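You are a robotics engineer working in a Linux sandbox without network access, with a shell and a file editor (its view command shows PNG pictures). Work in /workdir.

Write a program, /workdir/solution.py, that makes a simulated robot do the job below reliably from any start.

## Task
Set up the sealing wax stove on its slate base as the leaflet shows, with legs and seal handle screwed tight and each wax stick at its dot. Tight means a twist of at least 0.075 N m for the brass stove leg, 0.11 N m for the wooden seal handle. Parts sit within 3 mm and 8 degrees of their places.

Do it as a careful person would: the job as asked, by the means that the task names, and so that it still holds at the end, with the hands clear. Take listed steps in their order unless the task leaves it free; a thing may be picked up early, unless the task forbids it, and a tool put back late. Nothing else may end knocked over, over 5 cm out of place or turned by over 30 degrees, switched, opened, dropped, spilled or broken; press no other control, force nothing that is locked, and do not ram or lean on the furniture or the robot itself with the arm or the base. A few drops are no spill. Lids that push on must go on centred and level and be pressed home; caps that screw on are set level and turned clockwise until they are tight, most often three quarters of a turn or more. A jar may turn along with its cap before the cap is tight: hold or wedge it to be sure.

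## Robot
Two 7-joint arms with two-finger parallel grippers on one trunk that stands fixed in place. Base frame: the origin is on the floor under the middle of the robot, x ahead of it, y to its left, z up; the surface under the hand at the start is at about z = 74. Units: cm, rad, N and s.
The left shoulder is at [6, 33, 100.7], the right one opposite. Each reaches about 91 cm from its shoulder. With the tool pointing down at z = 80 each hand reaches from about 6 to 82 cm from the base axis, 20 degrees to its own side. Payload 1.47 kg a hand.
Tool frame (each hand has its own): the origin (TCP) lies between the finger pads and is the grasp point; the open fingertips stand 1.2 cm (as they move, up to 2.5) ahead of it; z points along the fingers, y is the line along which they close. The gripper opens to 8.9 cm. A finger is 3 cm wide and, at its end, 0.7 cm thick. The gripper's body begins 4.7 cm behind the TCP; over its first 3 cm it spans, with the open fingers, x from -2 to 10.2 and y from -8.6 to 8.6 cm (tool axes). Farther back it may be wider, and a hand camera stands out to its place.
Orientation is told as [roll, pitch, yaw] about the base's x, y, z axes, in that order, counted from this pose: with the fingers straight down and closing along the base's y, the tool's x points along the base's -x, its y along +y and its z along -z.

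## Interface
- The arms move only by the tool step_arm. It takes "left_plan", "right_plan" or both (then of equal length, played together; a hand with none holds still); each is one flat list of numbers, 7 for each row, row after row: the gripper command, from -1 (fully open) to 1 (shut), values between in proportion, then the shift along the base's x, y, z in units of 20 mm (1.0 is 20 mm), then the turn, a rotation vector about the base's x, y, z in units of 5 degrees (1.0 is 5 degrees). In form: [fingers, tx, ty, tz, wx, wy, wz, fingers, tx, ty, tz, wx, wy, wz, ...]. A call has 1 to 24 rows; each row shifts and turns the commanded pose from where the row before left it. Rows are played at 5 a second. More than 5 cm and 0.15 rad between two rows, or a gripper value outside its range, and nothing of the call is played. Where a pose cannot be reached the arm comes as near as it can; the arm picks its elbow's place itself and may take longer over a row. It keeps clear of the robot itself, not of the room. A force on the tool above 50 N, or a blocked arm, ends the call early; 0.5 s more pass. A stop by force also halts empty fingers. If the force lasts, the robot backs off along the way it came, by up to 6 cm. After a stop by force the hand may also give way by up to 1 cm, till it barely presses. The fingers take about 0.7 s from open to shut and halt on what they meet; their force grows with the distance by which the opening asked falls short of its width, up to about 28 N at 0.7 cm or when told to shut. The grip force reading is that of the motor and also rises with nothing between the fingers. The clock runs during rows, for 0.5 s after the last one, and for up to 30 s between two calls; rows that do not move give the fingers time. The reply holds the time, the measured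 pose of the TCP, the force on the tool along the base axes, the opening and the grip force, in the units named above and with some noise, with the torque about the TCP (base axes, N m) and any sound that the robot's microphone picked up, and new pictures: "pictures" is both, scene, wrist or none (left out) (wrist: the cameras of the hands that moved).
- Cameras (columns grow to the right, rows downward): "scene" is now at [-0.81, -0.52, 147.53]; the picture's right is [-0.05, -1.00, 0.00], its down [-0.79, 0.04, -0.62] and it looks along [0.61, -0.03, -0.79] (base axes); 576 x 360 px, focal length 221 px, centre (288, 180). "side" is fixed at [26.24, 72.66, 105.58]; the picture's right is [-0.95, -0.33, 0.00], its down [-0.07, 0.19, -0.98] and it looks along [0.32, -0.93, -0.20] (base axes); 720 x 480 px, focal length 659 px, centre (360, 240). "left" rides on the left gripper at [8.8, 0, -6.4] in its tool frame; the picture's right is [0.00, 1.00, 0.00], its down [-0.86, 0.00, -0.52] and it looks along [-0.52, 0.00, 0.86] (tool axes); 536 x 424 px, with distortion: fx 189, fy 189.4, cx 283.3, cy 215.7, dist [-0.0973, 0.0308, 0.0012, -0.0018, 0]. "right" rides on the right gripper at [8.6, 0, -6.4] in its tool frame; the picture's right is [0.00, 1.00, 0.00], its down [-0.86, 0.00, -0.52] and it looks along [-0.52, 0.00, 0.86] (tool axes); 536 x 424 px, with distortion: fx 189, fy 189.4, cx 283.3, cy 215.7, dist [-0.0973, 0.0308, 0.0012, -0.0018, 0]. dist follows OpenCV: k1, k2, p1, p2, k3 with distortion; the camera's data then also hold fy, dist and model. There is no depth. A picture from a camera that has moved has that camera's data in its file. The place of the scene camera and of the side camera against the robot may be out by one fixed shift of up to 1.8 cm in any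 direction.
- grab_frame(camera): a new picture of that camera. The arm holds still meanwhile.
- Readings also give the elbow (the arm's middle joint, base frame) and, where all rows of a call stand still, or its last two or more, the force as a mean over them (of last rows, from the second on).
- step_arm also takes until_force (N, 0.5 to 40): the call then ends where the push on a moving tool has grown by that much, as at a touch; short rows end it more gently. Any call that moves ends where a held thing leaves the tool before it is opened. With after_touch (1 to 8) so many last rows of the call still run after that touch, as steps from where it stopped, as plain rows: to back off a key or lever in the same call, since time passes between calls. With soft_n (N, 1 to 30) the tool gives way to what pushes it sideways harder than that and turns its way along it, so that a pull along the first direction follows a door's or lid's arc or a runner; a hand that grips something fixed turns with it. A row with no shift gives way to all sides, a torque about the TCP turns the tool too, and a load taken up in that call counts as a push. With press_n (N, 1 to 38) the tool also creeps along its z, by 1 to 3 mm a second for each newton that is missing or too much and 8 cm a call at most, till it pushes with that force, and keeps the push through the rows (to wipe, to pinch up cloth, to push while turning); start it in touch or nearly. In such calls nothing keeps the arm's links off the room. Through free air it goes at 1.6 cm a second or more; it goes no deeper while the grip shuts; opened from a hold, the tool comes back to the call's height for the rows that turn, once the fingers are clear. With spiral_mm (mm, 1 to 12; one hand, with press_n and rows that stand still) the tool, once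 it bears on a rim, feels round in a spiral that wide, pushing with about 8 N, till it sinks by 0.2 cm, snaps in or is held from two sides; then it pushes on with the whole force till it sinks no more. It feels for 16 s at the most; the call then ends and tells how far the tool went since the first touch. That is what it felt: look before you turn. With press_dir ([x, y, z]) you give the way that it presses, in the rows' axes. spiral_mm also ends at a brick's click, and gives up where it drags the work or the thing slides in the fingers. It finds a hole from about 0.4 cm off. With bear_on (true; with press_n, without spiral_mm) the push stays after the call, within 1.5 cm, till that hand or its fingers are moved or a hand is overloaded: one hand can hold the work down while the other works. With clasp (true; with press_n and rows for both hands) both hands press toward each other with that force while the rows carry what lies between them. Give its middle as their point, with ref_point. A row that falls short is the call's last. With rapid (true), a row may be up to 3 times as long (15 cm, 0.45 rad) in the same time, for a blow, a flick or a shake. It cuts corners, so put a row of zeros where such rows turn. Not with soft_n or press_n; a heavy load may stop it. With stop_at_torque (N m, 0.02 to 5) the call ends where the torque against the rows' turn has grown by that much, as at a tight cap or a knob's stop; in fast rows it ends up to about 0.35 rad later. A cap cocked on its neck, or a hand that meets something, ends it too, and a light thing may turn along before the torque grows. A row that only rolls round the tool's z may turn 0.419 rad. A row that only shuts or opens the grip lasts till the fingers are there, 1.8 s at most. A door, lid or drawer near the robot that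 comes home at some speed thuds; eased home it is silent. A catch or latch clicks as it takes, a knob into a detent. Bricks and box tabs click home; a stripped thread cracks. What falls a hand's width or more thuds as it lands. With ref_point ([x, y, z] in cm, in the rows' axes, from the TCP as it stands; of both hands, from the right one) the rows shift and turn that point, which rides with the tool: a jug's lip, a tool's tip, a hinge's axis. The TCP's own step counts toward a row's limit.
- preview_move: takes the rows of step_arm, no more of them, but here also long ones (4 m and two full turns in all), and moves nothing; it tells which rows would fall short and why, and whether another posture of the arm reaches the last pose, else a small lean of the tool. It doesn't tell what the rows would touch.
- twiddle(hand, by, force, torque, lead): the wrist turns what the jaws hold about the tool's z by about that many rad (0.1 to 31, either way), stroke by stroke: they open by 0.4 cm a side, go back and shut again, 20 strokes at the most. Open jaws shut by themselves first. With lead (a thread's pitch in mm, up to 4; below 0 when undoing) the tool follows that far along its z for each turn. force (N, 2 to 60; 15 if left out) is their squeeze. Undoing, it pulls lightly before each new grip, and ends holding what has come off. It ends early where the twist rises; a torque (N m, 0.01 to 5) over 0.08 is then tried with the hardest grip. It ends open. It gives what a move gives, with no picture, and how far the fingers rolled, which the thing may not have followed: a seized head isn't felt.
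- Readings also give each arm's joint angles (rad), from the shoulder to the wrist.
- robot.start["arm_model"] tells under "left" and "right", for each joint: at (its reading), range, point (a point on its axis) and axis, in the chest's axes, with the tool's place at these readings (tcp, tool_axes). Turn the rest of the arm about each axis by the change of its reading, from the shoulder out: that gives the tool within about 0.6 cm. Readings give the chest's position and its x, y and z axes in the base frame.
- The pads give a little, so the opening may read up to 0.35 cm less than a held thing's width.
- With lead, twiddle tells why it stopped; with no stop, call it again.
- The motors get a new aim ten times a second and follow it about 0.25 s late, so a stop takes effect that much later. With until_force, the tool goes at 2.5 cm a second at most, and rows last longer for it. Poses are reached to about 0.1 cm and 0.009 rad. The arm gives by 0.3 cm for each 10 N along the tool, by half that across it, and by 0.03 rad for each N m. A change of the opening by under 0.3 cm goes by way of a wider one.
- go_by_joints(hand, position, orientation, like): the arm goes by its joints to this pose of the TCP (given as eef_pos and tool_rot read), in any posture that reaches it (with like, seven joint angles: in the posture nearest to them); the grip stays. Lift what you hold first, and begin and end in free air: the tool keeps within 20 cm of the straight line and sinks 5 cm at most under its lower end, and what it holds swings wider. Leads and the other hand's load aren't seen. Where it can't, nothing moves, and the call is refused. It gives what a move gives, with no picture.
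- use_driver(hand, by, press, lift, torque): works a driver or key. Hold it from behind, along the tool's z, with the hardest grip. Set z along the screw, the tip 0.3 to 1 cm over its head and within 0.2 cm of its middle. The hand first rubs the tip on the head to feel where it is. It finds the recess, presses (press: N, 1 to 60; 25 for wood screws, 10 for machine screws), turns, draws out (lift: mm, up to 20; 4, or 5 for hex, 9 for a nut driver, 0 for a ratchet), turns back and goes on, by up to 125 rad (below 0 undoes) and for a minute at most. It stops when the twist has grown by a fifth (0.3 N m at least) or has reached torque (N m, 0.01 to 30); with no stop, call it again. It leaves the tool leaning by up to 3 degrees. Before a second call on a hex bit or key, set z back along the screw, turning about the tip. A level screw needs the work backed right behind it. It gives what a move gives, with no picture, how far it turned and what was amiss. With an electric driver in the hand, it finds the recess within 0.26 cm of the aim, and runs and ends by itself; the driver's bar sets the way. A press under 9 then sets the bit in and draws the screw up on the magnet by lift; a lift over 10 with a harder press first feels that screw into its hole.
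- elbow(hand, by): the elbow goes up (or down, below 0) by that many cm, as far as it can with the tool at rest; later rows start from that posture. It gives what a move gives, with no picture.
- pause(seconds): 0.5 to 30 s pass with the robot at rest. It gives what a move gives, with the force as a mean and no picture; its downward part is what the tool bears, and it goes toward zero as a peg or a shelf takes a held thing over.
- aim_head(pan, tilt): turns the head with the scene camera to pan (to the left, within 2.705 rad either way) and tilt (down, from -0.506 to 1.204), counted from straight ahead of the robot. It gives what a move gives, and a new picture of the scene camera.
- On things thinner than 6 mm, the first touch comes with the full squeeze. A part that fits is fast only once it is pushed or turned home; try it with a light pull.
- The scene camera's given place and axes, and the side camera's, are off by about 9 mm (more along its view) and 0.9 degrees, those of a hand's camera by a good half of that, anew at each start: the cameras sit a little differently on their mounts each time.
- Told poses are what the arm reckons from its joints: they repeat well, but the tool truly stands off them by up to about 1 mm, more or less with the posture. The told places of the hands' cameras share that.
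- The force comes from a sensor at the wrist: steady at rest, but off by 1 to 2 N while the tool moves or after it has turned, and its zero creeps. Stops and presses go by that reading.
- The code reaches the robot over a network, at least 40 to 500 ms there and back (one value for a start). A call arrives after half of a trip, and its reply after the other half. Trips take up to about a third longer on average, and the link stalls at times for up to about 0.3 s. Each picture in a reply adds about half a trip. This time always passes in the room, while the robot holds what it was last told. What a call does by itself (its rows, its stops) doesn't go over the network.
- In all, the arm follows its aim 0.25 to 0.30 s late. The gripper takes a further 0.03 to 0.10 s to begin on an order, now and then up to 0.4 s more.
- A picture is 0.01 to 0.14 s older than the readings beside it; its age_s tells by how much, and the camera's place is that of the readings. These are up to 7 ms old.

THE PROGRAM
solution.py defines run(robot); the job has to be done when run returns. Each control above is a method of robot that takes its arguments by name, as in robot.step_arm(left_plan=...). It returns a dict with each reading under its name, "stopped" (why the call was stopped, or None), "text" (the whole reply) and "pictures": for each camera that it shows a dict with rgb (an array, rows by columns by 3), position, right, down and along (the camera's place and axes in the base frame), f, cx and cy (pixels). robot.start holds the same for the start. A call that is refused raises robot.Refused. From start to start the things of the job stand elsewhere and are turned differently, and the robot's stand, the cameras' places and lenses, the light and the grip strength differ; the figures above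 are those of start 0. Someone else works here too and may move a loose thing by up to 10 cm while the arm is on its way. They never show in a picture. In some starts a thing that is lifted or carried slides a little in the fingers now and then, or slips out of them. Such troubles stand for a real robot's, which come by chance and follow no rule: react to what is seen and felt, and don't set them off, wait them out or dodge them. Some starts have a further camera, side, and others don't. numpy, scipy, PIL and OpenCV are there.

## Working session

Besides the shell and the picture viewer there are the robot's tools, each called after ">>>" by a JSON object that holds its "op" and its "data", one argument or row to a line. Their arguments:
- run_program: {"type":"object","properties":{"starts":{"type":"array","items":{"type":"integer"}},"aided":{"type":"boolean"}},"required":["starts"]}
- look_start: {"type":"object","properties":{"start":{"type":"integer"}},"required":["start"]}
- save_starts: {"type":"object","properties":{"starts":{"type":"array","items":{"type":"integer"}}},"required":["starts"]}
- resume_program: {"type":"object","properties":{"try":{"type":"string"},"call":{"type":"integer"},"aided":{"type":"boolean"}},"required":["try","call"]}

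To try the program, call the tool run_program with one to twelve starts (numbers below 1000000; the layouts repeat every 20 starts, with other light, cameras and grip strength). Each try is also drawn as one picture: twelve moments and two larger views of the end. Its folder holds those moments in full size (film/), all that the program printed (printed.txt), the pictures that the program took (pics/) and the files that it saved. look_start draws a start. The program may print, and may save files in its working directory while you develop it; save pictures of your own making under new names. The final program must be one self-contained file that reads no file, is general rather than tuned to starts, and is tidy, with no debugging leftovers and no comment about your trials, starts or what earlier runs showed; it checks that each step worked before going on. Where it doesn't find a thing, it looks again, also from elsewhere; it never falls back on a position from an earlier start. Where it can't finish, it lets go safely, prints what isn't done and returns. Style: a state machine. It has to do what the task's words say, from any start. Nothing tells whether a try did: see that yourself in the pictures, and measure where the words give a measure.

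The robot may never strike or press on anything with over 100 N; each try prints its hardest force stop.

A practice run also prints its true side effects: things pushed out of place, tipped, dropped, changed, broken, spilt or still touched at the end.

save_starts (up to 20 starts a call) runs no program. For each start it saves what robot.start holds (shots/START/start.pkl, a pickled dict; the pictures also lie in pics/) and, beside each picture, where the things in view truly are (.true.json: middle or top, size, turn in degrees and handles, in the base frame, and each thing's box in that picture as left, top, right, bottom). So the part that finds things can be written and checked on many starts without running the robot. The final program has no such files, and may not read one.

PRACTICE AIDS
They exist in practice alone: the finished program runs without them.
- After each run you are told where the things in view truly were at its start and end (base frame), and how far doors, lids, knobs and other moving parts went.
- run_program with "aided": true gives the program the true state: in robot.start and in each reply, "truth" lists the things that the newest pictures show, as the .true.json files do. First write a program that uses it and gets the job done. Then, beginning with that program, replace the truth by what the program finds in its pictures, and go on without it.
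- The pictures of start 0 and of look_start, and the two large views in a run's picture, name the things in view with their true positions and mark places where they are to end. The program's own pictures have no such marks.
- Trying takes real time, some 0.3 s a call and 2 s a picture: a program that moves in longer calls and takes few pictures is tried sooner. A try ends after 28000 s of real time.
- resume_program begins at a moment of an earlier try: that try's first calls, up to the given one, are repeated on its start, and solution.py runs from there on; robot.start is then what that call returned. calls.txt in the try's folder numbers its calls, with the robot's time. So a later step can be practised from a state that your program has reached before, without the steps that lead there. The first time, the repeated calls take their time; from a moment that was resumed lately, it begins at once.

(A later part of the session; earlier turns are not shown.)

>>> {"op": "run_program", "data": {
  "starts": [4],
  "aided": true
}}

```text
start 4: the program ran to its end; ended at 547 s after 185 calls; force stops 1, the hardest at 50 N; side effects: none; picture: runs/006_start4/film.png
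truly, at the start (base frame, cm): unlit tea light middle [32.6, -6.7, 74.7], turned -76.0 degrees; copper trivet middle [49.1, 18.9, 75.7], turned -26.0 degrees; melting spoon middle [59.3, -29.1, 75.6], turned 97.0 degrees; square brass seal middle [40.0, -15.0, 76.4], turned -107.0 degrees; red wax stick middle [53.2, -20.0, 78.8], turned -90.0 degrees; green wax stick middle [53.2, -27.0, 78.8], turned -90.0 degrees; brass stove leg middle [55.7, 15.5, 78.0], turned -90.0 degrees; brass stove leg middle [55.7, 20.5, 78.0], turned -90.0 degrees; brass stove leg middle [55.7, 25.5, 78.0], turned -90.0 degrees; wooden seal handle middle [36.3, -26.7, 78.4], turned -49.0 degrees; slate stove base middle [52.7, -2.0, 79.4], turned -90.0 degrees; wax stove board middle [47.2, -2.0, 75.3], turned -90.0 degrees; wax stove leaflet middle [74.2, -2.0, 87.3], turned -90.0 degrees
truly, at the end (base frame, cm): unlit tea light middle [52.6, 0.9, 77.3], turned -80.0 degrees; copper trivet middle [47.2, 19.9, 75.7], turned -28.0 degrees; melting spoon middle [60.0, -29.1, 75.3], turned 107.0 degrees; square brass seal middle [52.7, -7.8, 77.6], turned -88.0 degrees; red wax stick middle [55.7, -13.2, 79.4], turned -88.0 degrees; green wax stick middle [49.7, -13.2, 79.4], turned -91.0 degrees; brass stove leg middle [55.7, 15.5, 78.0], turned -92.0 degrees; brass stove leg middle [49.7, 2.5, 80.0], turned -40.0 degrees; brass stove leg middle [52.6, -2.6, 80.0], turned -34.0 degrees; wooden seal handle middle [52.7, -7.8, 81.5], turned -107.0 degrees; slate stove base middle [52.6, -2.0, 79.4], turned -90.0 degrees; wax stove board middle [47.2, -2.0, 75.3], turned -90.0 degrees; wax stove leaflet middle [74.2, -2.0, 87.3], turned -90.0 degrees
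52.66 -7.78 84.77] [-0.5 -0.8 70. ] F [-0.4  0.   0.2] [ 0.05 -0.05  0.02] w 3.68 t: 422.2 / stops so far: 1, the hardest at 50 N / fingers rolled: 14.992 / strokes: 6
twiddle [52.62 -7.78 84.74] [  -0.1    0.6 -158.1] F [ 0.1 -0.1 -0.1] [0.02 0.02 0.  ] w 3.68 t: 455.7 / stops so far: 1, the hardest at 50 N / fingers rolled: 3.543 / strokes: 4 / stopped: the twist at the wrist rose to the torque asked for
grip [ 53.2  -20.02  82.57] [  0.    0.3 -90. ] F [ 0.  -0.1 -0.2] [ 0.05 -0.01  0.01] w 1.08 t: 467.4 / right joints allow a turn about the tool's z of: [5.061, -1.92] / stops so far: 1, the hardest at 50 N
stopped stopped in row 16 (right hand): the force on the tool changed by as much as was asked; the commanded pose now lies on the row's line, as far along as the tool got
touch [ 55.7 -13.2  82.9] [ 55.72 -13.18  83.17] [ -0.1   0.  -90. ] F [-0.1 -0.2  0.2] [ 0.04 -0.04  0.01] w 1.08 t: 481.2 / right joints allow a turn about the tool's z of: [4.887, -2.443] / stops so far: 1, the hardest at 50 N / stopped in row 16 (right hand): the force on the tool changed by as much as was asked; the commanded pose now lies on the row's line, as far along as the tool got
spiral [ 55.76 -13.25  83.15] [ -0.1   0.6 -88.2] F [-1.6  2.1  4.8] [0.22 0.05 0.  ] w 1.08 t: 498.6 / right joints allow a turn about the tool's z of: [4.887, -2.443] / the right tool went since the first touch: [0.02, -0.08, 0.0] / stops so far: 1, the hardest at 50 N
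grip [ 53.16 -26.95  82.49] [  0.2  -0.1 -89.9] F [-0.2 -0.1  0.3] [ 0.02 -0.03  0.01] w 1.08 t: 512.0 / right joints allow a turn about the tool's z of: [5.236, -1.745] / stops so far: 1, the hardest at 50 N
stopped stopped in row 16 (right hand): the force on the tool changed by as much as was asked; the commanded pose now lies on the row's line, as far along as the tool got
touch [ 49.7 -13.2  82.9] [ 49.66 -13.2   83.09] [  0.    0.  -89.9] F [ 0.5 -0.1  0.1] [0.06 0.02 0.  ] w 1.08 t: 526.3 / right joints allow a turn about the tool's z of: [4.363, -2.618] / stops so far: 1, the hardest at 50 N / stopped in row 16 (right hand): the force on the tool changed by as much as was asked; the commanded pose now lies on the row's line, as far along as the tool got
spiral [ 49.92 -13.21  83.11] [ -1.9  -0.1 -90.6] F [-5.2  3.8  5.9] [0.25 0.3  0.04] w 1.08 t: 543.7 / right joints allow a turn about the tool's z of: [4.363, -2.618] / the right tool went since the first touch: [0.25, -0.02, 0.0] / stops so far: 1, the hardest at 50 N
```

```bash
cd /workdir; grep -v '^stopped stopped' runs/006_start4/printed.txt | sed -e 's/ \/ [a-z]* joints allow[^/]*//; s/stops so far[^/]*//; s/(.* hand): the force on the tool changed.*/TOUCH/; s/  */ /g' | head -48 | cut -c1-330
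```

```text
park [ 34.99 -39.96 103.02] [ 0. 0. -89.9] F [ 0.5 0. -0.3] [-0.06 0.08 -0.03] w 8.88 t: 2.7
[-0.2 -0.63 -0.02 2.41 -0.01 1.35 -1.79]
grip [32.63 -6.7 76.86] [0.4 0.1 0. ] F [ 0. -0.1 0.1] [ 0.03 -0.01 0. ] w 3.75 t: 13.2
 fine [-0.05 0.01 -0.06] [0. 0. 0.]
 fine [-0.05 0.01 -0.05] [0. 0. 0.]
 fine [0.09 0.02 0.05] [0. 0. 0.]
 fine [-0.04 0.01 0.05] [0. 0. 0.]
 fine [-0.05 0.01 -0.05] [0. 0. 0.]
touch [52.7 0.8 79.47] [52.76 0.81 79.77] [-0.1 0. 0. ] F [0.8 0. 0. ] [-0.03 -0.02 0.01] w 3.75 t: 26.9/ stopped in row 8 TOUCH
spiral [52.54 0.85 79.71] [-1.6 -1. -1.5] F [ 1.1 -0.2 0.8] [0.01 0.03 0. ] w 3.75 t: 39.2/ the left tool went since the first touch: [-0.23, 0.02, -0.05] / stopped in row 2 (left hand): it sank and bears again, or is held from two sides; the commanded pose is now the measured one
grip [55.7 15.53 80.68] [ 0.1 0. 90. ] F [-0.8 -0.3 -0.9] [ 0.06 -0.13 0. ] w 1.45 t: 52.5
 fine [ 0.07 -0.01 0.02] [-0.06 0.2 -0.08]
 fine [-0.04 0. 0. ] [-0.1 -0.29 0.43]
 fine [0.08 0.02 0.01] [-0.13 0.11 -0.08]
 fine [-0.04 0. 0.01] [ 0.43 0.16 -0.08]
 fine [-0.04 0.01 0.02] [-0.17 -0.38 -0.08]
touch [55.64 2.5 82.6 ] [55.61 2.53 82.39] [ -0.1 0.3 139.9] F [ 0. -0.4 0.3] [0.06 0. 0.01] w 0.0 t: 66.4
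twiddle [55.62 2.52 82.42] [ -0.1 0.4 139.9] F [ 0. -0.2 0.3] [ 0.03 0.01 -0.01] w 0.0 t: 68.7 / fingers rolled: 0.0 / strokes: 0 / stopped: the jaws are shut, and hold nothing
grip [55.74 20.54 80.55] [ 0.1 -0.2 90.1] F [ 0.3 -0.2 0.9] [0.02 0.05 0. ] w 1.45 t: 81.8
touch [49.86 2.5 82.6 ] [49.81 2.49 83.5 ] [ 0.4 0.1 139.6] F [-0.4 0.4 0.2] [-0.02 0.03 -0.02] w 1.45 t: 94.7/ stopped in row 6 TOUCH
spiral [49.69 2.52 82.88] [ 0.3 -0.1 139.6] F [ 0. -0.6 0.1] [ 0.05 0.04 -0.02] w 1.45 t: 98.0/ the left tool went since the first touch: [-0.16, 0.04, -0.63] / stopped in row 2 (left hand): it sank and bears again, or is held from two sides; the commanded pose is now the measured one
twiddle [49.71 2.45 82.58] [ 0.3 0.6 -0.6] F [1.3 1.1 1.6] [-0.18 0.2 -0.01] w 2.21 t: 146.7 / fingers rolled: 14.992 / strokes: 6
twiddle [49.74 2.45 82.55] [ 0.3 0.5 13.4] F [1.6 0.9 1. ] [-0.14 0.24 -0.01] w 2.21 t: 171.0 / fingers rolled: 3.124 / strokes: 3 / stopped: the twist at the wrist rose to the torque asked for
grip [55.65 25.53 80.65] [ 0. 0. 90.] F [0.3 0.6 0.2] [-0.07 0.02 -0.01] w 1.45 t: 183.2
touch [52.9 -2.6 82.6] [52.97 -2.57 83.64] [ 0.4 -0.1 139.7] F [0. 0.2 0.3] [-0.05 -0.01 0. ] w 1.45 t: 196.7/ stopped in row 6 TOUCH
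spiral [52.63 -2.6 82.95] [ 0.1 0.3 139.7] F [0.1 0.4 0.6] [-0.04 0.01 -0.01] w 1.45 t: 201.5/ the left tool went since the first touch: [-0.34, -0.03, -0.69] / stopped in row 2 (left hand): it sank and bears again, or is held from two sides; the commanded pose is now the measured one
twiddle [52.73 -2.63 82.87] [-0.2 0.1 -0.5] F [1.4 0.8 1.3] [-0.14 0.2 -0.02] w 2.21 t: 251.5 / fingers rolled: 14.992 / strokes: 6
twiddle [52.76 -2.59 82.81] [-0.1 0.4 21.3] F [1.3 1.3 1. ] [-0.2 0.19 -0.01] w 2.21 t: 274.9 / fingers rolled: 2.95 / strokes: 3 / stopped: the twist at the wrist rose to the torque asked for
grip [49.75 18.63 78.8 ] [-1.2 0.1 64. ] F [-0.4 1.5 5.2] [-0.08 0.23 0. ] w 0.0 t: 290.4/ / stopped in row 1 (left hand): the held thing left the tool; the commanded pose is now the measured one
grip [ 39.92 -14.93 78.28] [ 0. 0.2 -107. ] F [ 0.5 0.1 -0.1] [-0.09 0.06 -0.03] w 2.39 t: 312.8/ 
touch [52.7 -7.8 79.7] [52.73 -7.79 80.47] [ 0.1 0.2 -89.7] F [-0.2 0.1 -0.3] [-0.02 0. 0.01] w 2.39 t: 325.0/ / stopped in row 3 TOUCH
spiral [52.71 -7.78 79.74] [ 0. 0.3 -89.9] F [0.2 0.8 0.3] [0. 0.01 0.02] w 2.39 t: 328.8/ the right tool went since the first touch: [-0.04, 0.02, -0.74] / / stopped in row 2 (right hand): it sank and bears again, or is held from two sides; the commanded pose is now the measured one
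grip [ 36.32 -26.72 81.83] [ 0.2 0.3 -90. ] F [ 0. -0.1 0.1] [0.01 0. 0. ] w 2.44 t: 339.2/ 
touch [52.7 -7.8 84.9] [52.7 -7.8 85.19] [ 0.1 0.1 -150. ] F [0.1 0. 0.2] [0.01 0. 0. ] w 2.44 t: 353.1/ / stopped in row 10 TOUCH
spiral [52.64 -7.8 84.98] [ 0.2 0.2 -151.2] F [ 0.1 -1.2 7.4] [-0.1 0.02 0.01] w 2.44 t: 370.5/ the right tool went since the first touch: [-0.09, -0.03, -0.24] / 
twiddle [52.66 -7.78 84.77] [-0.5 -0.8 70. ] F [-0.4 0. 0.2] [ 0.05 -0.05 0.02] w 3.68 t: 422.2 / / fingers rolled: 14.992 / strokes: 6
twiddle [52.62 -7.78 84.74] [ -0.1 0.6 -158.1] F [ 0.1 -0.1 -0.1] [0.02 0.02 0. ] w 3.68 t: 455.7 / / fingers rolled: 3.543 / strokes: 4 / stopped: the twist at the wrist rose to the torque asked for
grip [ 53.2 -20.02 82.57] [ 0. 0.3 -90. ] F [ 0. -0.1 -0.2] [ 0.05 -0.01 0.01] w 1.08 t: 467.4/ 
touch [ 55.7 -13.2 82.9] [ 55.72 -13.18 83.17] [ -0.1 0. -90. ] F [-0.1 -0.2 0.2] [ 0.04 -0.04 0.01] w 1.08 t: 481.2/ / stopped in row 16 TOUCH
spiral [ 55.76 -13.25 83.15] [ -0.1 0.6 -88.2] F [-1.6 2.1 4.8] [0.22 0.05 0. ] w 1.08 t: 498.6/ the right tool went since the first touch: [0.02, -0.08, 0.0] / 
grip [ 53.16 -26.95 82.49] [ 0.2 -0.1 -89.9] F [-0.2 -0.1 0.3] [ 0.02 -0.03 0.01] w 1.08 t: 512.0/ 
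touch [ 49.7 -13.2 82.9] [ 49.66 -13.2 83.09] [ 0. 0. -89.9] F [ 0.5 -0.1 0.1] [0.06 0.02 0. ] w 1.08 t: 526.3/ / stopped in row 16 TOUCH
spiral [ 49.92 -13.21 83.11] [ -1.9 -0.1 -90.6] F [-5.2 3.8 5.9] [0.25 0.3 0.04] w 1.08 t: 543.7/ the right tool went since the first touch: [0.25, -0.02, 0.0] / 
```

View /workdir/runs/006_start4/film.png

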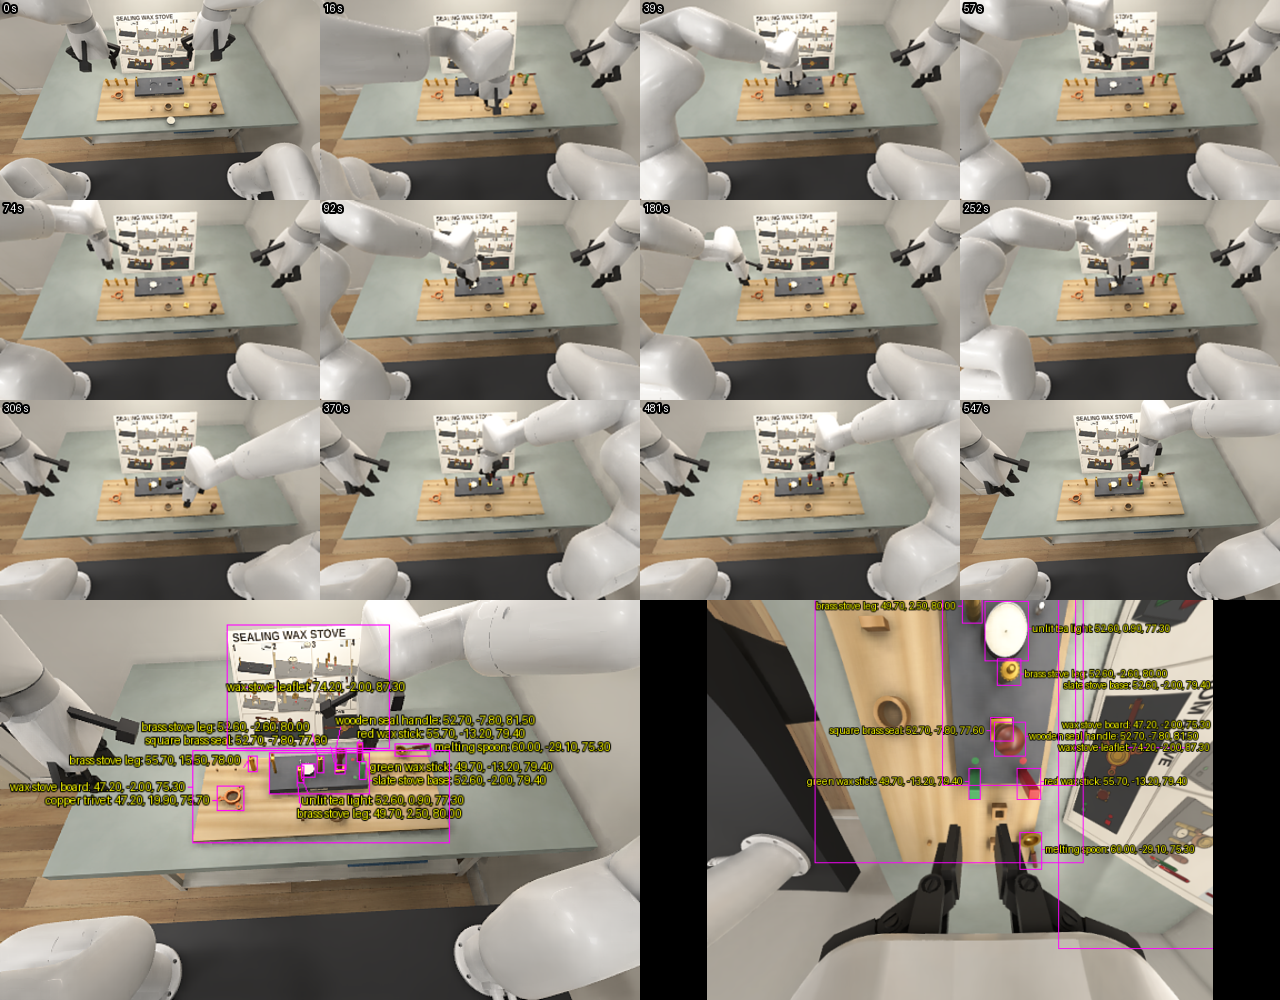

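```bash
cd /workdir; grep '^stopped stopped' runs/006_start4/printed.txt | grep -v 'as was asked' | cut -c1-200
cat > src/10_geom.py <<'E'
"""Sets up the sealing wax stove in the order of its leaflet.

Lengths are in cm, angles in rad, and poses are 4 x 4 matrices in the robot's base frame.
Things are found by fitting their outlines to the pictures of the hand cameras, whose mounts
are first calibrated on the slate. The state machine at the end of the file does the job.
"""
import itertools
from collections import namedtuple
from dataclasses import dataclass

import cv2
import numpy as np
from numpy.linalg import inv, norm
from scipy.ndimage import gaussian_filter1d
from scipy.spatial import cKDTree
from scipy.spatial.transform import Rotation

PI = np.pi
DEG = PI / 180
UP = np.array([0.0, 0.0, 1.0])


class Setback(Exception):
    """Something did not work; the message says what."""


# ---------------------------------------------------------------- poses

def frame(place=(0, 0, 0), turn=(0, 0, 0)):
    pose = np.eye(4)
    pose[:3, :3] = cv2.Rodrigues(np.array(turn, float))[0]
    pose[:3, 3] = place
    return pose


def shift(x=0.0, y=0.0, z=0.0):
    return frame((x, y, z))


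def roll(angle):
    return frame(turn=(angle, 0, 0))


def pitch(angle):
    return frame(turn=(0, angle, 0))


def yaw(angle):
    return frame(turn=(0, 0, angle))


def apply(pose, points):
    return np.asarray(points, float) @ pose[:3, :3].T + pose[:3, 3]


def nudged(pose, by=(0, 0, 0), turn=(0, 0, 0), about=None):
    """The pose turned about a point (its own origin by default) and shifted, in base axes."""
    about = pose[:3, 3] if about is None else np.asarray(about)
    return frame(about + by, turn) @ frame(-about) @ pose


def turn_between(a, b):
    return Rotation.from_matrix(b[:3, :3] @ a[:3, :3].T).as_rotvec()


def swing(a, b):
    """The shortest rotation vector that takes unit vector a to b."""
    axis = np.cross(a, b)
    return axis / max(norm(axis), 1e-9) * np.arctan2(norm(axis), np.dot(a, b))


def tilt(pose):
    return float(np.arccos(np.clip(pose[2, 2], -1, 1)))


def wrap(angle):
    return (angle + PI) % (2 * PI) - PI


def circle(count):
    return np.arange(count) * 2 * PI / count


def grid(*axes):
    return np.stack(np.meshgrid(*axes, indexing="ij"), -1)


TOOL_DOWN = pitch(PI)


E
cat > src/50_arm.py <<'E'
# ---------------------------------------------------------------- the arms

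class Chain:
    """An arm's kinematics."""

    def __init__(self, start, hand):
        model, axes = start["arm_model"][hand], np.array(start["chest axes"])
        chest = np.array(start["chest position"])
        self.at, self.limits = np.array(model["at"]), np.array(model["range"])
        self.points = np.array(model["point"]) @ axes + chest
        self.axes = np.array(model["axis"]) @ axes
        self.tool = frame(np.array(model["tcp"]) @ axes + chest,
                          Rotation.from_matrix((np.array(model["tool_axes"]) @ axes).T).as_rotvec())
        self.shoulder = self.points[0]
        self.wrist = apply(inv(self.tool), self.points[6])
        self.span = norm(self.points[3] - self.points[1]) + norm(self.points[5] - self.points[3])
        crank = apply(inv(self.tool), self.points[5])
        self.crank, self.drop = norm(crank[:2]), -crank[2]

    def forward(self, joints):
        pose, points, axes = np.eye(4), [], []
        for point, axis, angle in zip(self.points, self.axes, joints - self.at):
            points.append(apply(pose, point))
            axes.append(pose[:3, :3] @ axis)
            step = frame(turn=axis * angle)
            step[:3, 3] = point - apply(step, point)
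            pose = pose @ step
        return pose @ self.tool, np.array(points), np.array(axes)

    def bearing(self, point):
        return np.arctan2(point[1] - self.shoulder[1], point[0] - self.shoulder[0])

    def slack(self, pose):
        """How far the arm is from being stretched straight at this tool pose."""
        x, y, z = (self.shoulder - pose[:3, 3]) @ pose[:3, :3]
        return self.span - np.hypot(np.hypot(x, y) - self.crank, z + self.drop)

    def twist(self, pose):
        """The turn of the last joint, about the tool's z, with the elbow up."""
        x, y, _ = (pose[:3, 3] - self.shoulder) @ pose[:3, :3]
        return -np.arctan2(y, x)

    def posture(self, pose):
        """Joint angles that reach the pose with the elbow up, or None."""
        joints = np.array([self.bearing(apply(pose, (0, 0, -self.drop))) * self.axes[0, 2], 0.1, 0, 2, 0, 1,
                           self.twist(pose) * np.sign(self.axes[6] @ self.tool[:3, 2])])
        free = [0, 1, 3, 4, 5, 6]
        for _ in range(30):
            now, points, axes = self.forward(joints)
            error = np.r_[(pose[:3, 3] - now[:3, 3]) / 30, turn_between(now, pose)]
            if norm(error) < 1e-3:
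                inside = (joints > self.limits[:, 0] + 0.05) & (joints < self.limits[:, 1] - 0.05)
                return joints if inside.all() else None
            slope = np.c_[np.cross(axes, now[:3, 3] - points) / 30, axes].T[:, free]
            step = np.linalg.solve(slope.T @ slope + 1e-4 * np.eye(6), slope.T @ error)
            joints[free] += step * min(1, 0.5 / abs(step).max())
        return None


E
cat > tk.py <<'E'
exec(open('src/10_geom.py').read());exec(open('src/50_arm.py').read())
import pickle
np.set_printoptions(precision=2,suppress=True,linewidth=200)
st=pickle.load(open('shots/2/start.pkl','rb'));rng=np.random.default_rng(0)
for h in('left','right'):
  c=Chain(st,h);print(c.span,c.crank,c.drop)
  for i in range(9):
    T=frame([rng.uniform(28,72),rng.uniform(-30,30),rng.uniform(78,95)],np.r_[rng.normal(0,.4,2),0])@yaw(rng.uniform(0,6.28))@TOOL_DOWN
    print(T[:3,3],T[:3,2],round(c.slack(T),1),round(c.twist(T),2),c.posture(T))
E
python3 tk.py
```

```text
stopped stopped in row 8 (left hand): the held thing left the tool; the commanded pose is now the measured one
stopped stopped in row 1 (left hand): the force on the tool passed its limit at 50 N (the readings are from after the stop); the commanded pose is now the measured one
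stopped stopped in row 1 (left hand): the held thing left the tool; the commanded pose is now the measured one
64.87913185508725 7.59411757859299 24.680129404661272
[ 56.03 -13.81  78.7 ] [ 0.21  0.04 -0.98] 6.9 2.87 [ 0.8   0.86  0.    1.33 -0.25  0.84 -2.74]
[54.69 13.77 87.24] [ 0.24 -0.48 -0.84] 28.2 2.95 None
[ 65.73 -27.98  90.4 ] [ 0.21 -0.29 -0.93] -5.4 -1.04 None
[41.19 -4.64 78.48] [ 0.25  0.51 -0.82] 14.0 -1.9 [ 1.02  0.64  0.    1.72 -0.54  1.2   2.26]
[55.08 -6.98 94.95] [ 0.18 -0.36 -0.92] 15.4 -1.57 [0.64 0.32 0.   1.81 0.3  0.66 1.38]
[58.29 -6.66 80.3 ] [-0.09  0.21 -0.97] 1.5 0.52 [ 0.69  1.07  0.    0.84 -0.11  1.43 -0.48]
[49.38 23.37 93.88] [ 0.45  0.54 -0.71] 31.5 0.66 [ 0.53 -0.11  0.    2.39 -0.99  0.98  0.04]
[54.15 -9.73 84.66] [-0.55 -0.12 -0.83] -2.0 -1.47 None
[31.7  19.96 91.38] [ 0.   -0.46 -0.89] 43.2 2.5 [ 0.15 -0.68  0.    2.85  0.59  0.98 -2.96]
64.87877342648649 7.604231780868879 24.683724764004793
[ 42.79 -20.98  85.66] [ 0.45  0.26 -0.85] 45.1 3.02 [ 0.48 -0.24  0.    2.82  1.21  0.03  2.1 ]
[ 45.8  -18.09  79.54] [-0.13 -0.2  -0.97] 24.8 -0.67 [ 0.41  0.27  0.    2.21 -0.17  0.87 -0.54]
[36.78 26.53 84.21] [-0.02 -0.77 -0.64] -14.6 -1.66 None
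[47.38 27.28 86.5 ] [-0.66  0.21 -0.72] -8.0 -2.19 None
[69.75 -2.4  90.88] [-0.07  0.72 -0.69] 5.4 -1.55 [ 0.23  0.83  0.    1.18  0.88  1.18 -1.94]
[46.24 14.07 90.09] [-0.23  0.25 -0.94] 9.5 -0.64 [ 0.75  0.56  0.    1.49  0.38  1.12 -0.86]
[68.81 28.08 78.25] [ 0.16  0.59 -0.79] -3.9 -2.33 None
[34.55 28.36 93.13] [ 0.51 -0.22 -0.83] 2.3 2.88 None
[63.28 25.41 82.52] [-0.33 -0.41 -0.85] -23.7 -1.91 None
```

```bash
cd /workdir; cat >> src/50_arm.py <<'E'
class Arm:
    """One arm: its readings, its camera and its moves."""

    def __init__(self, robot, hand):
        self.robot, self.hand, self.reply = robot, hand, robot.start
        self.side = 1 if hand == "left" else -1
        self.chain = Chain(robot.start, hand)
        self.lens = inv(self.pose) @ camera_pose(robot.start["pictures"][hand])
        self.mount = np.eye(4)
        self.grip = -1.0

    def read(self, name):
        return np.array(self.reply[f"{self.hand}_{name}"], float)

    @property
    def pose(self):
        turn = Rotation.from_euler("xyz", self.read("tool_rot")).as_rotvec()
        return frame(self.read("eef_pos"), turn) @ TOOL_DOWN

    @property
    def width(self):
        return float(self.read("gripper_width"))

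    def call(self, control, **arguments):
        try:
            self.reply = getattr(self.robot, control)(**arguments)
        except self.robot.Refused as refusal:
            raise Setback(f"{control} was refused: {refusal}") from refusal
        return self.reply["stopped"] or ""

    def play(self, rows, **options):
        for first in range(0, len(rows), 24):
            plan = [float(value) for row in rows[first:first + 24] for value in (self.grip, *row)]
            stopped = self.call("step_arm", **{f"{self.hand}_plan": plan}, **options)
            if stopped:
                return stopped
        return ""

    def line(self, a, b, stride=4.0, spin=0.0):
        """Poses from a to b; the turn about the tool's z goes the way round that is nearest to spin."""
        lean = swing(a[:3, 2], b[:3, 2])
        twist = spin + wrap(turn_between(nudged(a, turn=lean), b) @ b[:3, 2] - spin)
        way = b[:3, 3] - a[:3, 3]
        count = int(max(norm(way) / stride, np.hypot(twist, norm(lean)) / 0.14)) + 1
        return [nudged(a, way * t, lean * t) @ yaw(twist * t) for t in np.arange(1, count + 1) / count]

    def rows(self, poses):
        return [np.r_[(b[:3, 3] - a[:3, 3]) / 2, turn_between(a, b) / (5 * DEG)]
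                for a, b in zip([self.pose] + poses, poses)]

    def move(self, pose, stride=4.0, **options):
        return self.play(self.rows(self.line(self.pose, pose, stride)), **options)

    def swing_to(self, pose):
        angles = Rotation.from_matrix((pose @ TOOL_DOWN)[:3, :3]).as_euler("xyz")
        return self.call("go_by_joints", hand=self.hand, position=pose[:3, 3].tolist(), orientation=angles.tolist(),
                         like=self.chain.posture(pose).tolist())


def camera_pose(picture):
    axes = np.array([picture["right"], picture["down"], picture["along"]], float).T
    return frame(picture["position"], Rotation.from_matrix(axes).as_rotvec())


E
cat src/10_geom.py src/50_arm.py > solution.py; cat >> solution.py <<'E'
import pickle
def run(robot):
    L,R=Arm(robot,'left'),Arm(robot,'right');data=[];T={}
    def learn(r):
        tr=r.get('truth') or []
        for t in (tr['things'] if isinstance(tr,dict) else tr): T[t['name']]=t
    learn(robot.start)
    def snap(a,tag,cam=None):
        cam=cam or a.hand
        r=robot.grab_frame(camera=cam);learn(r);data.append((tag,cam,a.pose,a.width,r['pictures'][cam],r.get('truth')))
    def over(a,p,h,tw,lean0=0):
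        b=a.chain.bearing(p)
        for lean in range(lean0,50,8):
            P=frame(p)@yaw(b)@pitch(-lean*DEG)@shift(z=h)@yaw(PI+tw)@TOOL_DOWN
            if a.chain.slack(P)>1.5 and a.chain.posture(P) is not None: return P
    def go(a,P):
        t=a.reply['t'];s=a.swing_to(P)
        if s: print(s)
    for a in (L,R): go(a,shift(30,a.side*42,103)@yaw(PI)@TOOL_DOWN)
    snap(L,'scene','scene')
    B=np.array(T['red wax stick']['centre'])+[-6,18,0];B[2]=75.1;S=B+[5.5,0,2]
    for a in (R,L):
        go(a,over(a,B+[-1,a.side*27,0],24,0));snap(a,'survey')
        go(a,over(a,B+[-1,a.side*8,0],24,0));snap(a,'survey')
        for tw,l in((-1.9,0),(0,24),(1.9,0)): go(a,over(a,S,14+l/8,tw,l));snap(a,'cal')
        for n in list(T):
            if any(k in n for k in('board','base','leaflet','green')): continue
            c=np.array(T[n]['centre'])
            if (c[1]-B[1])*a.side<0: continue
            for tw in(.8,-.8): go(a,over(a,c,88-c[2],tw+a.side*.9));snap(a,n)
        go(a,shift(30,B[1]+a.side*38,103)@yaw(PI)@TOOL_DOWN)
    pickle.dump(data,open('data.pkl','wb'))
E
```

```text
(no output)
```

>>> {"op": "run_program", "data": {
  "starts": [20,27,28,31,32,37],
  "aided": true
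}}

```text
start 20: the program ran to its end; ended at 94 s after 53 calls; force stops 0; side effects: none; picture: runs/007_start20/film.png
truly, at the start (base frame, cm): unlit tea light middle [73.1, 20.6, 74.7], turned -86.0 degrees; copper trivet middle [41.9, 11.6, 75.1], turned -141.0 degrees; melting spoon middle [44.8, -11.9, 75.3], turned -110.0 degrees; square brass seal middle [51.3, -22.4, 76.4], turned -81.0 degrees; red wax stick middle [63.2, -30.0, 78.8], turned -90.0 degrees; green wax stick middle [63.2, -37.0, 78.8], turned -90.0 degrees; brass stove leg middle [65.7, 5.5, 78.0], turned -90.0 degrees; brass stove leg middle [65.7, 10.5, 78.0], turned -90.0 degrees; brass stove leg middle [65.7, 15.5, 78.0], turned -90.0 degrees; wooden seal handle middle [53.8, -36.2, 78.4], turned -172.0 degrees; wax stove board middle [57.2, -12.0, 75.3], turned -90.0 degrees; slate stove base middle [62.7, -12.0, 79.4], turned -90.0 degrees
truly, at the end (base frame, cm): unlit tea light middle [73.1, 20.6, 74.7], turned -86.0 degrees; copper trivet middle [41.9, 11.6, 75.1], turned -141.0 degrees; melting spoon middle [44.8, -11.9, 75.3], turned -110.0 degrees; square brass seal middle [51.3, -22.4, 76.4], turned -81.0 degrees; red wax stick middle [63.2, -30.0, 78.8], turned -90.0 degrees; green wax stick middle [63.2, -37.0, 78.8], turned -90.0 degrees; brass stove leg middle [65.7, 5.5, 78.0], turned -90.0 degrees; brass stove leg middle [65.7, 10.5, 78.0], turned -90.0 degrees; brass stove leg middle [65.7, 15.5, 78.0], turned -90.0 degrees; wooden seal handle middle [53.8, -36.2, 78.4], turned -172.0 degrees

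start 27: the program ran to its end; ended at 101 s after 53 calls; force stops 0; side effects: none; picture: runs/007_start27/film.png
truly, at the start (base frame, cm): unlit tea light middle [48.5, 16.9, 75.4], turned 119.0 degrees; copper trivet middle [79.4, 21.8, 74.6], turned -11.0 degrees; melting spoon middle [54.7, -7.1, 76.4], turned -90.0 degrees; square brass seal middle [63.1, -23.3, 76.4], turned 2.0 degrees; red wax stick middle [68.2, -25.0, 78.8], turned -90.0 degrees; green wax stick middle [68.2, -32.0, 78.8], turned -90.0 degrees; brass stove leg middle [70.7, 10.5, 78.0], turned -90.0 degrees; brass stove leg middle [70.7, 15.5, 78.0], turned -90.0 degrees; brass stove leg middle [70.7, 20.5, 78.0], turned -90.0 degrees; wooden seal handle middle [65.4, -28.8, 78.4], turned -172.0 degrees; wax stove board middle [62.2, -7.0, 75.3], turned -90.0 degrees; slate stove base middle [67.7, -7.0, 79.4], turned -90.0 degrees
truly, at the end (base frame, cm): unlit tea light middle [48.5, 16.9, 75.4], turned 119.0 degrees; copper trivet middle [79.4, 21.8, 74.6], turned -11.0 degrees; melting spoon middle [54.7, -7.1, 76.4], turned -90.0 degrees; square brass seal middle [63.1, -23.3, 76.4], turned 2.0 degrees; red wax stick middle [68.2, -25.0, 78.8], turned -90.0 degrees; green wax stick middle [68.2, -32.0, 78.8], turned -90.0 degrees; brass stove leg middle [70.7, 10.5, 78.0], turned -90.0 degrees; brass stove leg middle [70.7, 15.5, 78.0], turned -90.0 degrees; brass stove leg middle [70.7, 20.5, 78.0], turned -90.0 degrees; wooden seal handle middle [65.4, -28.8, 78.4], turned -172.0 degrees

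start 28: the program ran to its end; ended at 97 s after 53 calls; force stops 0; side effects: none; picture: runs/007_start28/film.png
truly, at the start (base frame, cm): unlit tea light middle [68.8, 37.8, 74.7], turned 94.0 degrees; copper trivet middle [51.8, 4.0, 75.7], turned 21.0 degrees; melting spoon middle [52.8, -7.7, 75.7], turned 144.0 degrees; square brass seal middle [61.2, -19.9, 76.4], turned 115.0 degrees; red wax stick middle [68.2, -15.0, 78.8], turned -90.0 degrees; green wax stick middle [68.2, -22.0, 78.8], turned -90.0 degrees; brass stove leg middle [70.7, 20.5, 78.0], turned -90.0 degrees; brass stove leg middle [70.7, 25.5, 78.0], turned -90.0 degrees; brass stove leg middle [70.7, 30.5, 78.0], turned -90.0 degrees; wooden seal handle middle [55.8, -31.4, 75.1], turned 168.0 degrees; wax stove board middle [62.2, 3.0, 75.3], turned -90.0 degrees; slate stove base middle [67.7, 3.0, 79.4], turned -90.0 degrees
truly, at the end (base frame, cm): unlit tea light middle [68.8, 37.8, 74.7], turned 94.0 degrees; copper trivet middle [51.8, 4.0, 75.7], turned 21.0 degrees; melting spoon middle [52.8, -7.7, 75.7], turned 144.0 degrees; square brass seal middle [61.2, -19.9, 76.4], turned 115.0 degrees; red wax stick middle [68.2, -15.0, 78.8], turned -90.0 degrees; green wax stick middle [68.2, -22.0, 78.8], turned -90.0 degrees; brass stove leg middle [70.7, 20.5, 78.0], turned -90.0 degrees; brass stove leg middle [70.7, 25.5, 78.0], turned -90.0 degrees; brass stove leg middle [70.7, 30.5, 78.0], turned -90.0 degrees; wooden seal handle middle [55.8, -31.4, 75.1], turned 168.0 degrees

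start 31: the program ran to its end; ended at 85 s after 53 calls; force stops 0; side effects: none; picture: runs/007_start31/film.png
truly, at the start (base frame, cm): unlit tea light middle [41.8, -2.0, 74.7], turned -46.0 degrees; copper trivet middle [68.8, 18.3, 74.6], turned -163.0 degrees; melting spoon middle [49.8, -14.9, 75.7], turned -16.0 degrees; square brass seal middle [43.2, -39.4, 75.7], turned -3.0 degrees; red wax stick middle [63.2, -35.0, 78.8], turned -90.0 degrees; green wax stick middle [63.2, -42.0, 78.8], turned -90.0 degrees; brass stove leg middle [65.7, 0.5, 78.0], turned -90.0 degrees; brass stove leg middle [65.7, 5.5, 78.0], turned -90.0 degrees; brass stove leg middle [65.7, 10.5, 78.0], turned -90.0 degrees; wooden seal handle middle [48.4, -45.2, 78.4], turned -121.0 degrees; wax stove board middle [57.2, -17.0, 75.3], turned -90.0 degrees; slate stove base middle [62.7, -17.0, 79.4], turned -90.0 degrees
truly, at the end (base frame, cm): unlit tea light middle [41.8, -2.0, 74.7], turned -46.0 degrees; copper trivet middle [68.8, 18.3, 74.6], turned -163.0 degrees; melting spoon middle [49.8, -14.9, 75.7], turned -16.0 degrees; square brass seal middle [43.2, -39.4, 75.7], turned -3.0 degrees; red wax stick middle [63.2, -35.0, 78.8], turned -90.0 degrees; green wax stick middle [63.2, -42.0, 78.8], turned -90.0 degrees; brass stove leg middle [65.7, 0.5, 78.0], turned -90.0 degrees; brass stove leg middle [65.7, 5.5, 78.0], turned -90.0 degrees; brass stove leg middle [65.7, 10.5, 78.0], turned -90.0 degrees; wooden seal handle middle [48.4, -45.2, 78.4], turned -121.0 degrees

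start 32: the program ran to its end; ended at 99 s after 53 calls; force stops 0; side effects: none; picture: runs/007_start32/film.png
truly, at the start (base frame, cm): unlit tea light middle [48.5, 14.8, 75.8], turned -21.0 degrees; copper trivet middle [56.6, 36.8, 75.1], turned 142.0 degrees; melting spoon middle [46.7, -28.5, 74.7], turned 164.0 degrees; square brass seal middle [53.2, -17.6, 76.4], turned -152.0 degrees; red wax stick middle [63.2, -15.0, 78.8], turned -90.0 degrees; green wax stick middle [63.2, -22.0, 78.8], turned -90.0 degrees; brass stove leg middle [65.7, 20.5, 78.0], turned -90.0 degrees; brass stove leg middle [65.7, 25.5, 78.0], turned -90.0 degrees; brass stove leg middle [65.7, 30.5, 78.0], turned -90.0 degrees; wooden seal handle middle [56.6, -24.7, 78.4], turned -88.0 degrees; wax stove board middle [57.2, 3.0, 75.3], turned -90.0 degrees; slate stove base middle [62.7, 3.0, 79.4], turned -90.0 degrees
truly, at the end (base frame, cm): unlit tea light middle [48.5, 14.8, 75.8], turned -21.0 degrees; copper trivet middle [56.6, 36.8, 75.1], turned 142.0 degrees; melting spoon middle [46.7, -28.5, 74.7], turned 164.0 degrees; square brass seal middle [53.2, -17.6, 76.4], turned -152.0 degrees; red wax stick middle [63.2, -15.0, 78.8], turned -90.0 degrees; green wax stick middle [63.2, -22.0, 78.8], turned -90.0 degrees; brass stove leg middle [65.7, 20.5, 78.0], turned -90.0 degrees; brass stove leg middle [65.7, 25.5, 78.0], turned -90.0 degrees; brass stove leg middle [65.7, 30.5, 78.0], turned -90.0 degrees; wooden seal handle middle [56.6, -24.7, 78.4], turned -88.0 degrees

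start 37: the program ran to its end; ended at 91 s after 53 calls; force stops 0; side effects: none; picture: runs/007_start37/film.png
truly, at the start (base frame, cm): unlit tea light middle [27.3, 11.9, 74.7], turned 57.0 degrees; copper trivet middle [61.1, 26.1, 74.6], turned 58.0 degrees; melting spoon middle [54.5, -33.5, 74.8], turned 67.0 degrees; square brass seal middle [27.3, -17.8, 75.3], turned 60.0 degrees; red wax stick middle [48.2, -20.0, 78.8], turned -90.0 degrees; green wax stick middle [48.2, -27.0, 78.8], turned -90.0 degrees; brass stove leg middle [50.7, 15.5, 78.0], turned -90.0 degrees; brass stove leg middle [50.7, 20.5, 78.0], turned -90.0 degrees; brass stove leg middle [50.7, 25.5, 78.0], turned -90.0 degrees; wooden seal handle middle [33.5, -22.3, 78.4], turned 150.0 degrees; slate stove base middle [47.7, -2.0, 79.4], turned -90.0 degrees; wax stove board middle [42.2, -2.0, 75.3], turned -90.0 degrees; wax stove leaflet middle [69.2, -2.0, 87.3], turned -90.0 degrees
truly, at the end (base frame, cm): unlit tea light middle [27.3, 11.9, 74.7], turned 57.0 degrees; copper trivet middle [61.1, 26.1, 74.6], turned 58.0 degrees; melting spoon middle [54.5, -33.5, 74.8], turned 67.0 degrees; square brass seal middle [27.3, -17.8, 75.3], turned 60.0 degrees; red wax stick middle [48.2, -20.0, 78.8], turned -90.0 degrees; green wax stick middle [48.2, -27.0, 78.8], turned -90.0 degrees; brass stove leg middle [50.7, 15.5, 78.0], turned -90.0 degrees; brass stove leg middle [50.7, 20.5, 78.0], turned -90.0 degrees; brass stove leg middle [50.7, 25.5, 78.0], turned -90.0 degrees; wooden seal handle middle [33.5, -22.3, 78.4], turned 150.0 degrees
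```

```bash
cd /workdir; ls runs; tr '\n' ';' < runs/*start20/calls.txt | sed 's/ s go_by_joints/J/g; s/ s grab_frame/g/g'
```

```text
002_start8
003_start1
004_start2
005_start17
005_start9
006_start4
007_start20
007_start27
007_start28
007_start31
007_start32
007_start37
1 3.3J;2 6.7J;3 7.1g;4 9.3J;5 9.7g;6 11.6J;7 11.9g;8 15.5J;9 15.9g;10 19.3J;11 19.6g;12 23.0J;13 23.4g;14 27.0J;15 27.4g;16 30.4J;17 30.8g;18 33.9J;19 34.3g;20 37.4J;21 37.8g;22 40.8J;23 41.2g;24 44.3J;25 44.7g;26 48.6J;27 50.8J;28 51.2g;29 53.0J;30 53.4g;31 56.9J;32 57.3g;33 60.7J;34 61.1g;35 64.5J;36 64.9g;37 66.7J;38 67.1g;39 70.2J;40 70.5g;41 73.6J;42 74.0g;43 77.1J;44 77.4g;45 80.5J;46 80.9g;47 84.0J;48 84.3g;49 87.4J;50 87.8g;51 90.9J;52 91.2g;53 94.1J;
```

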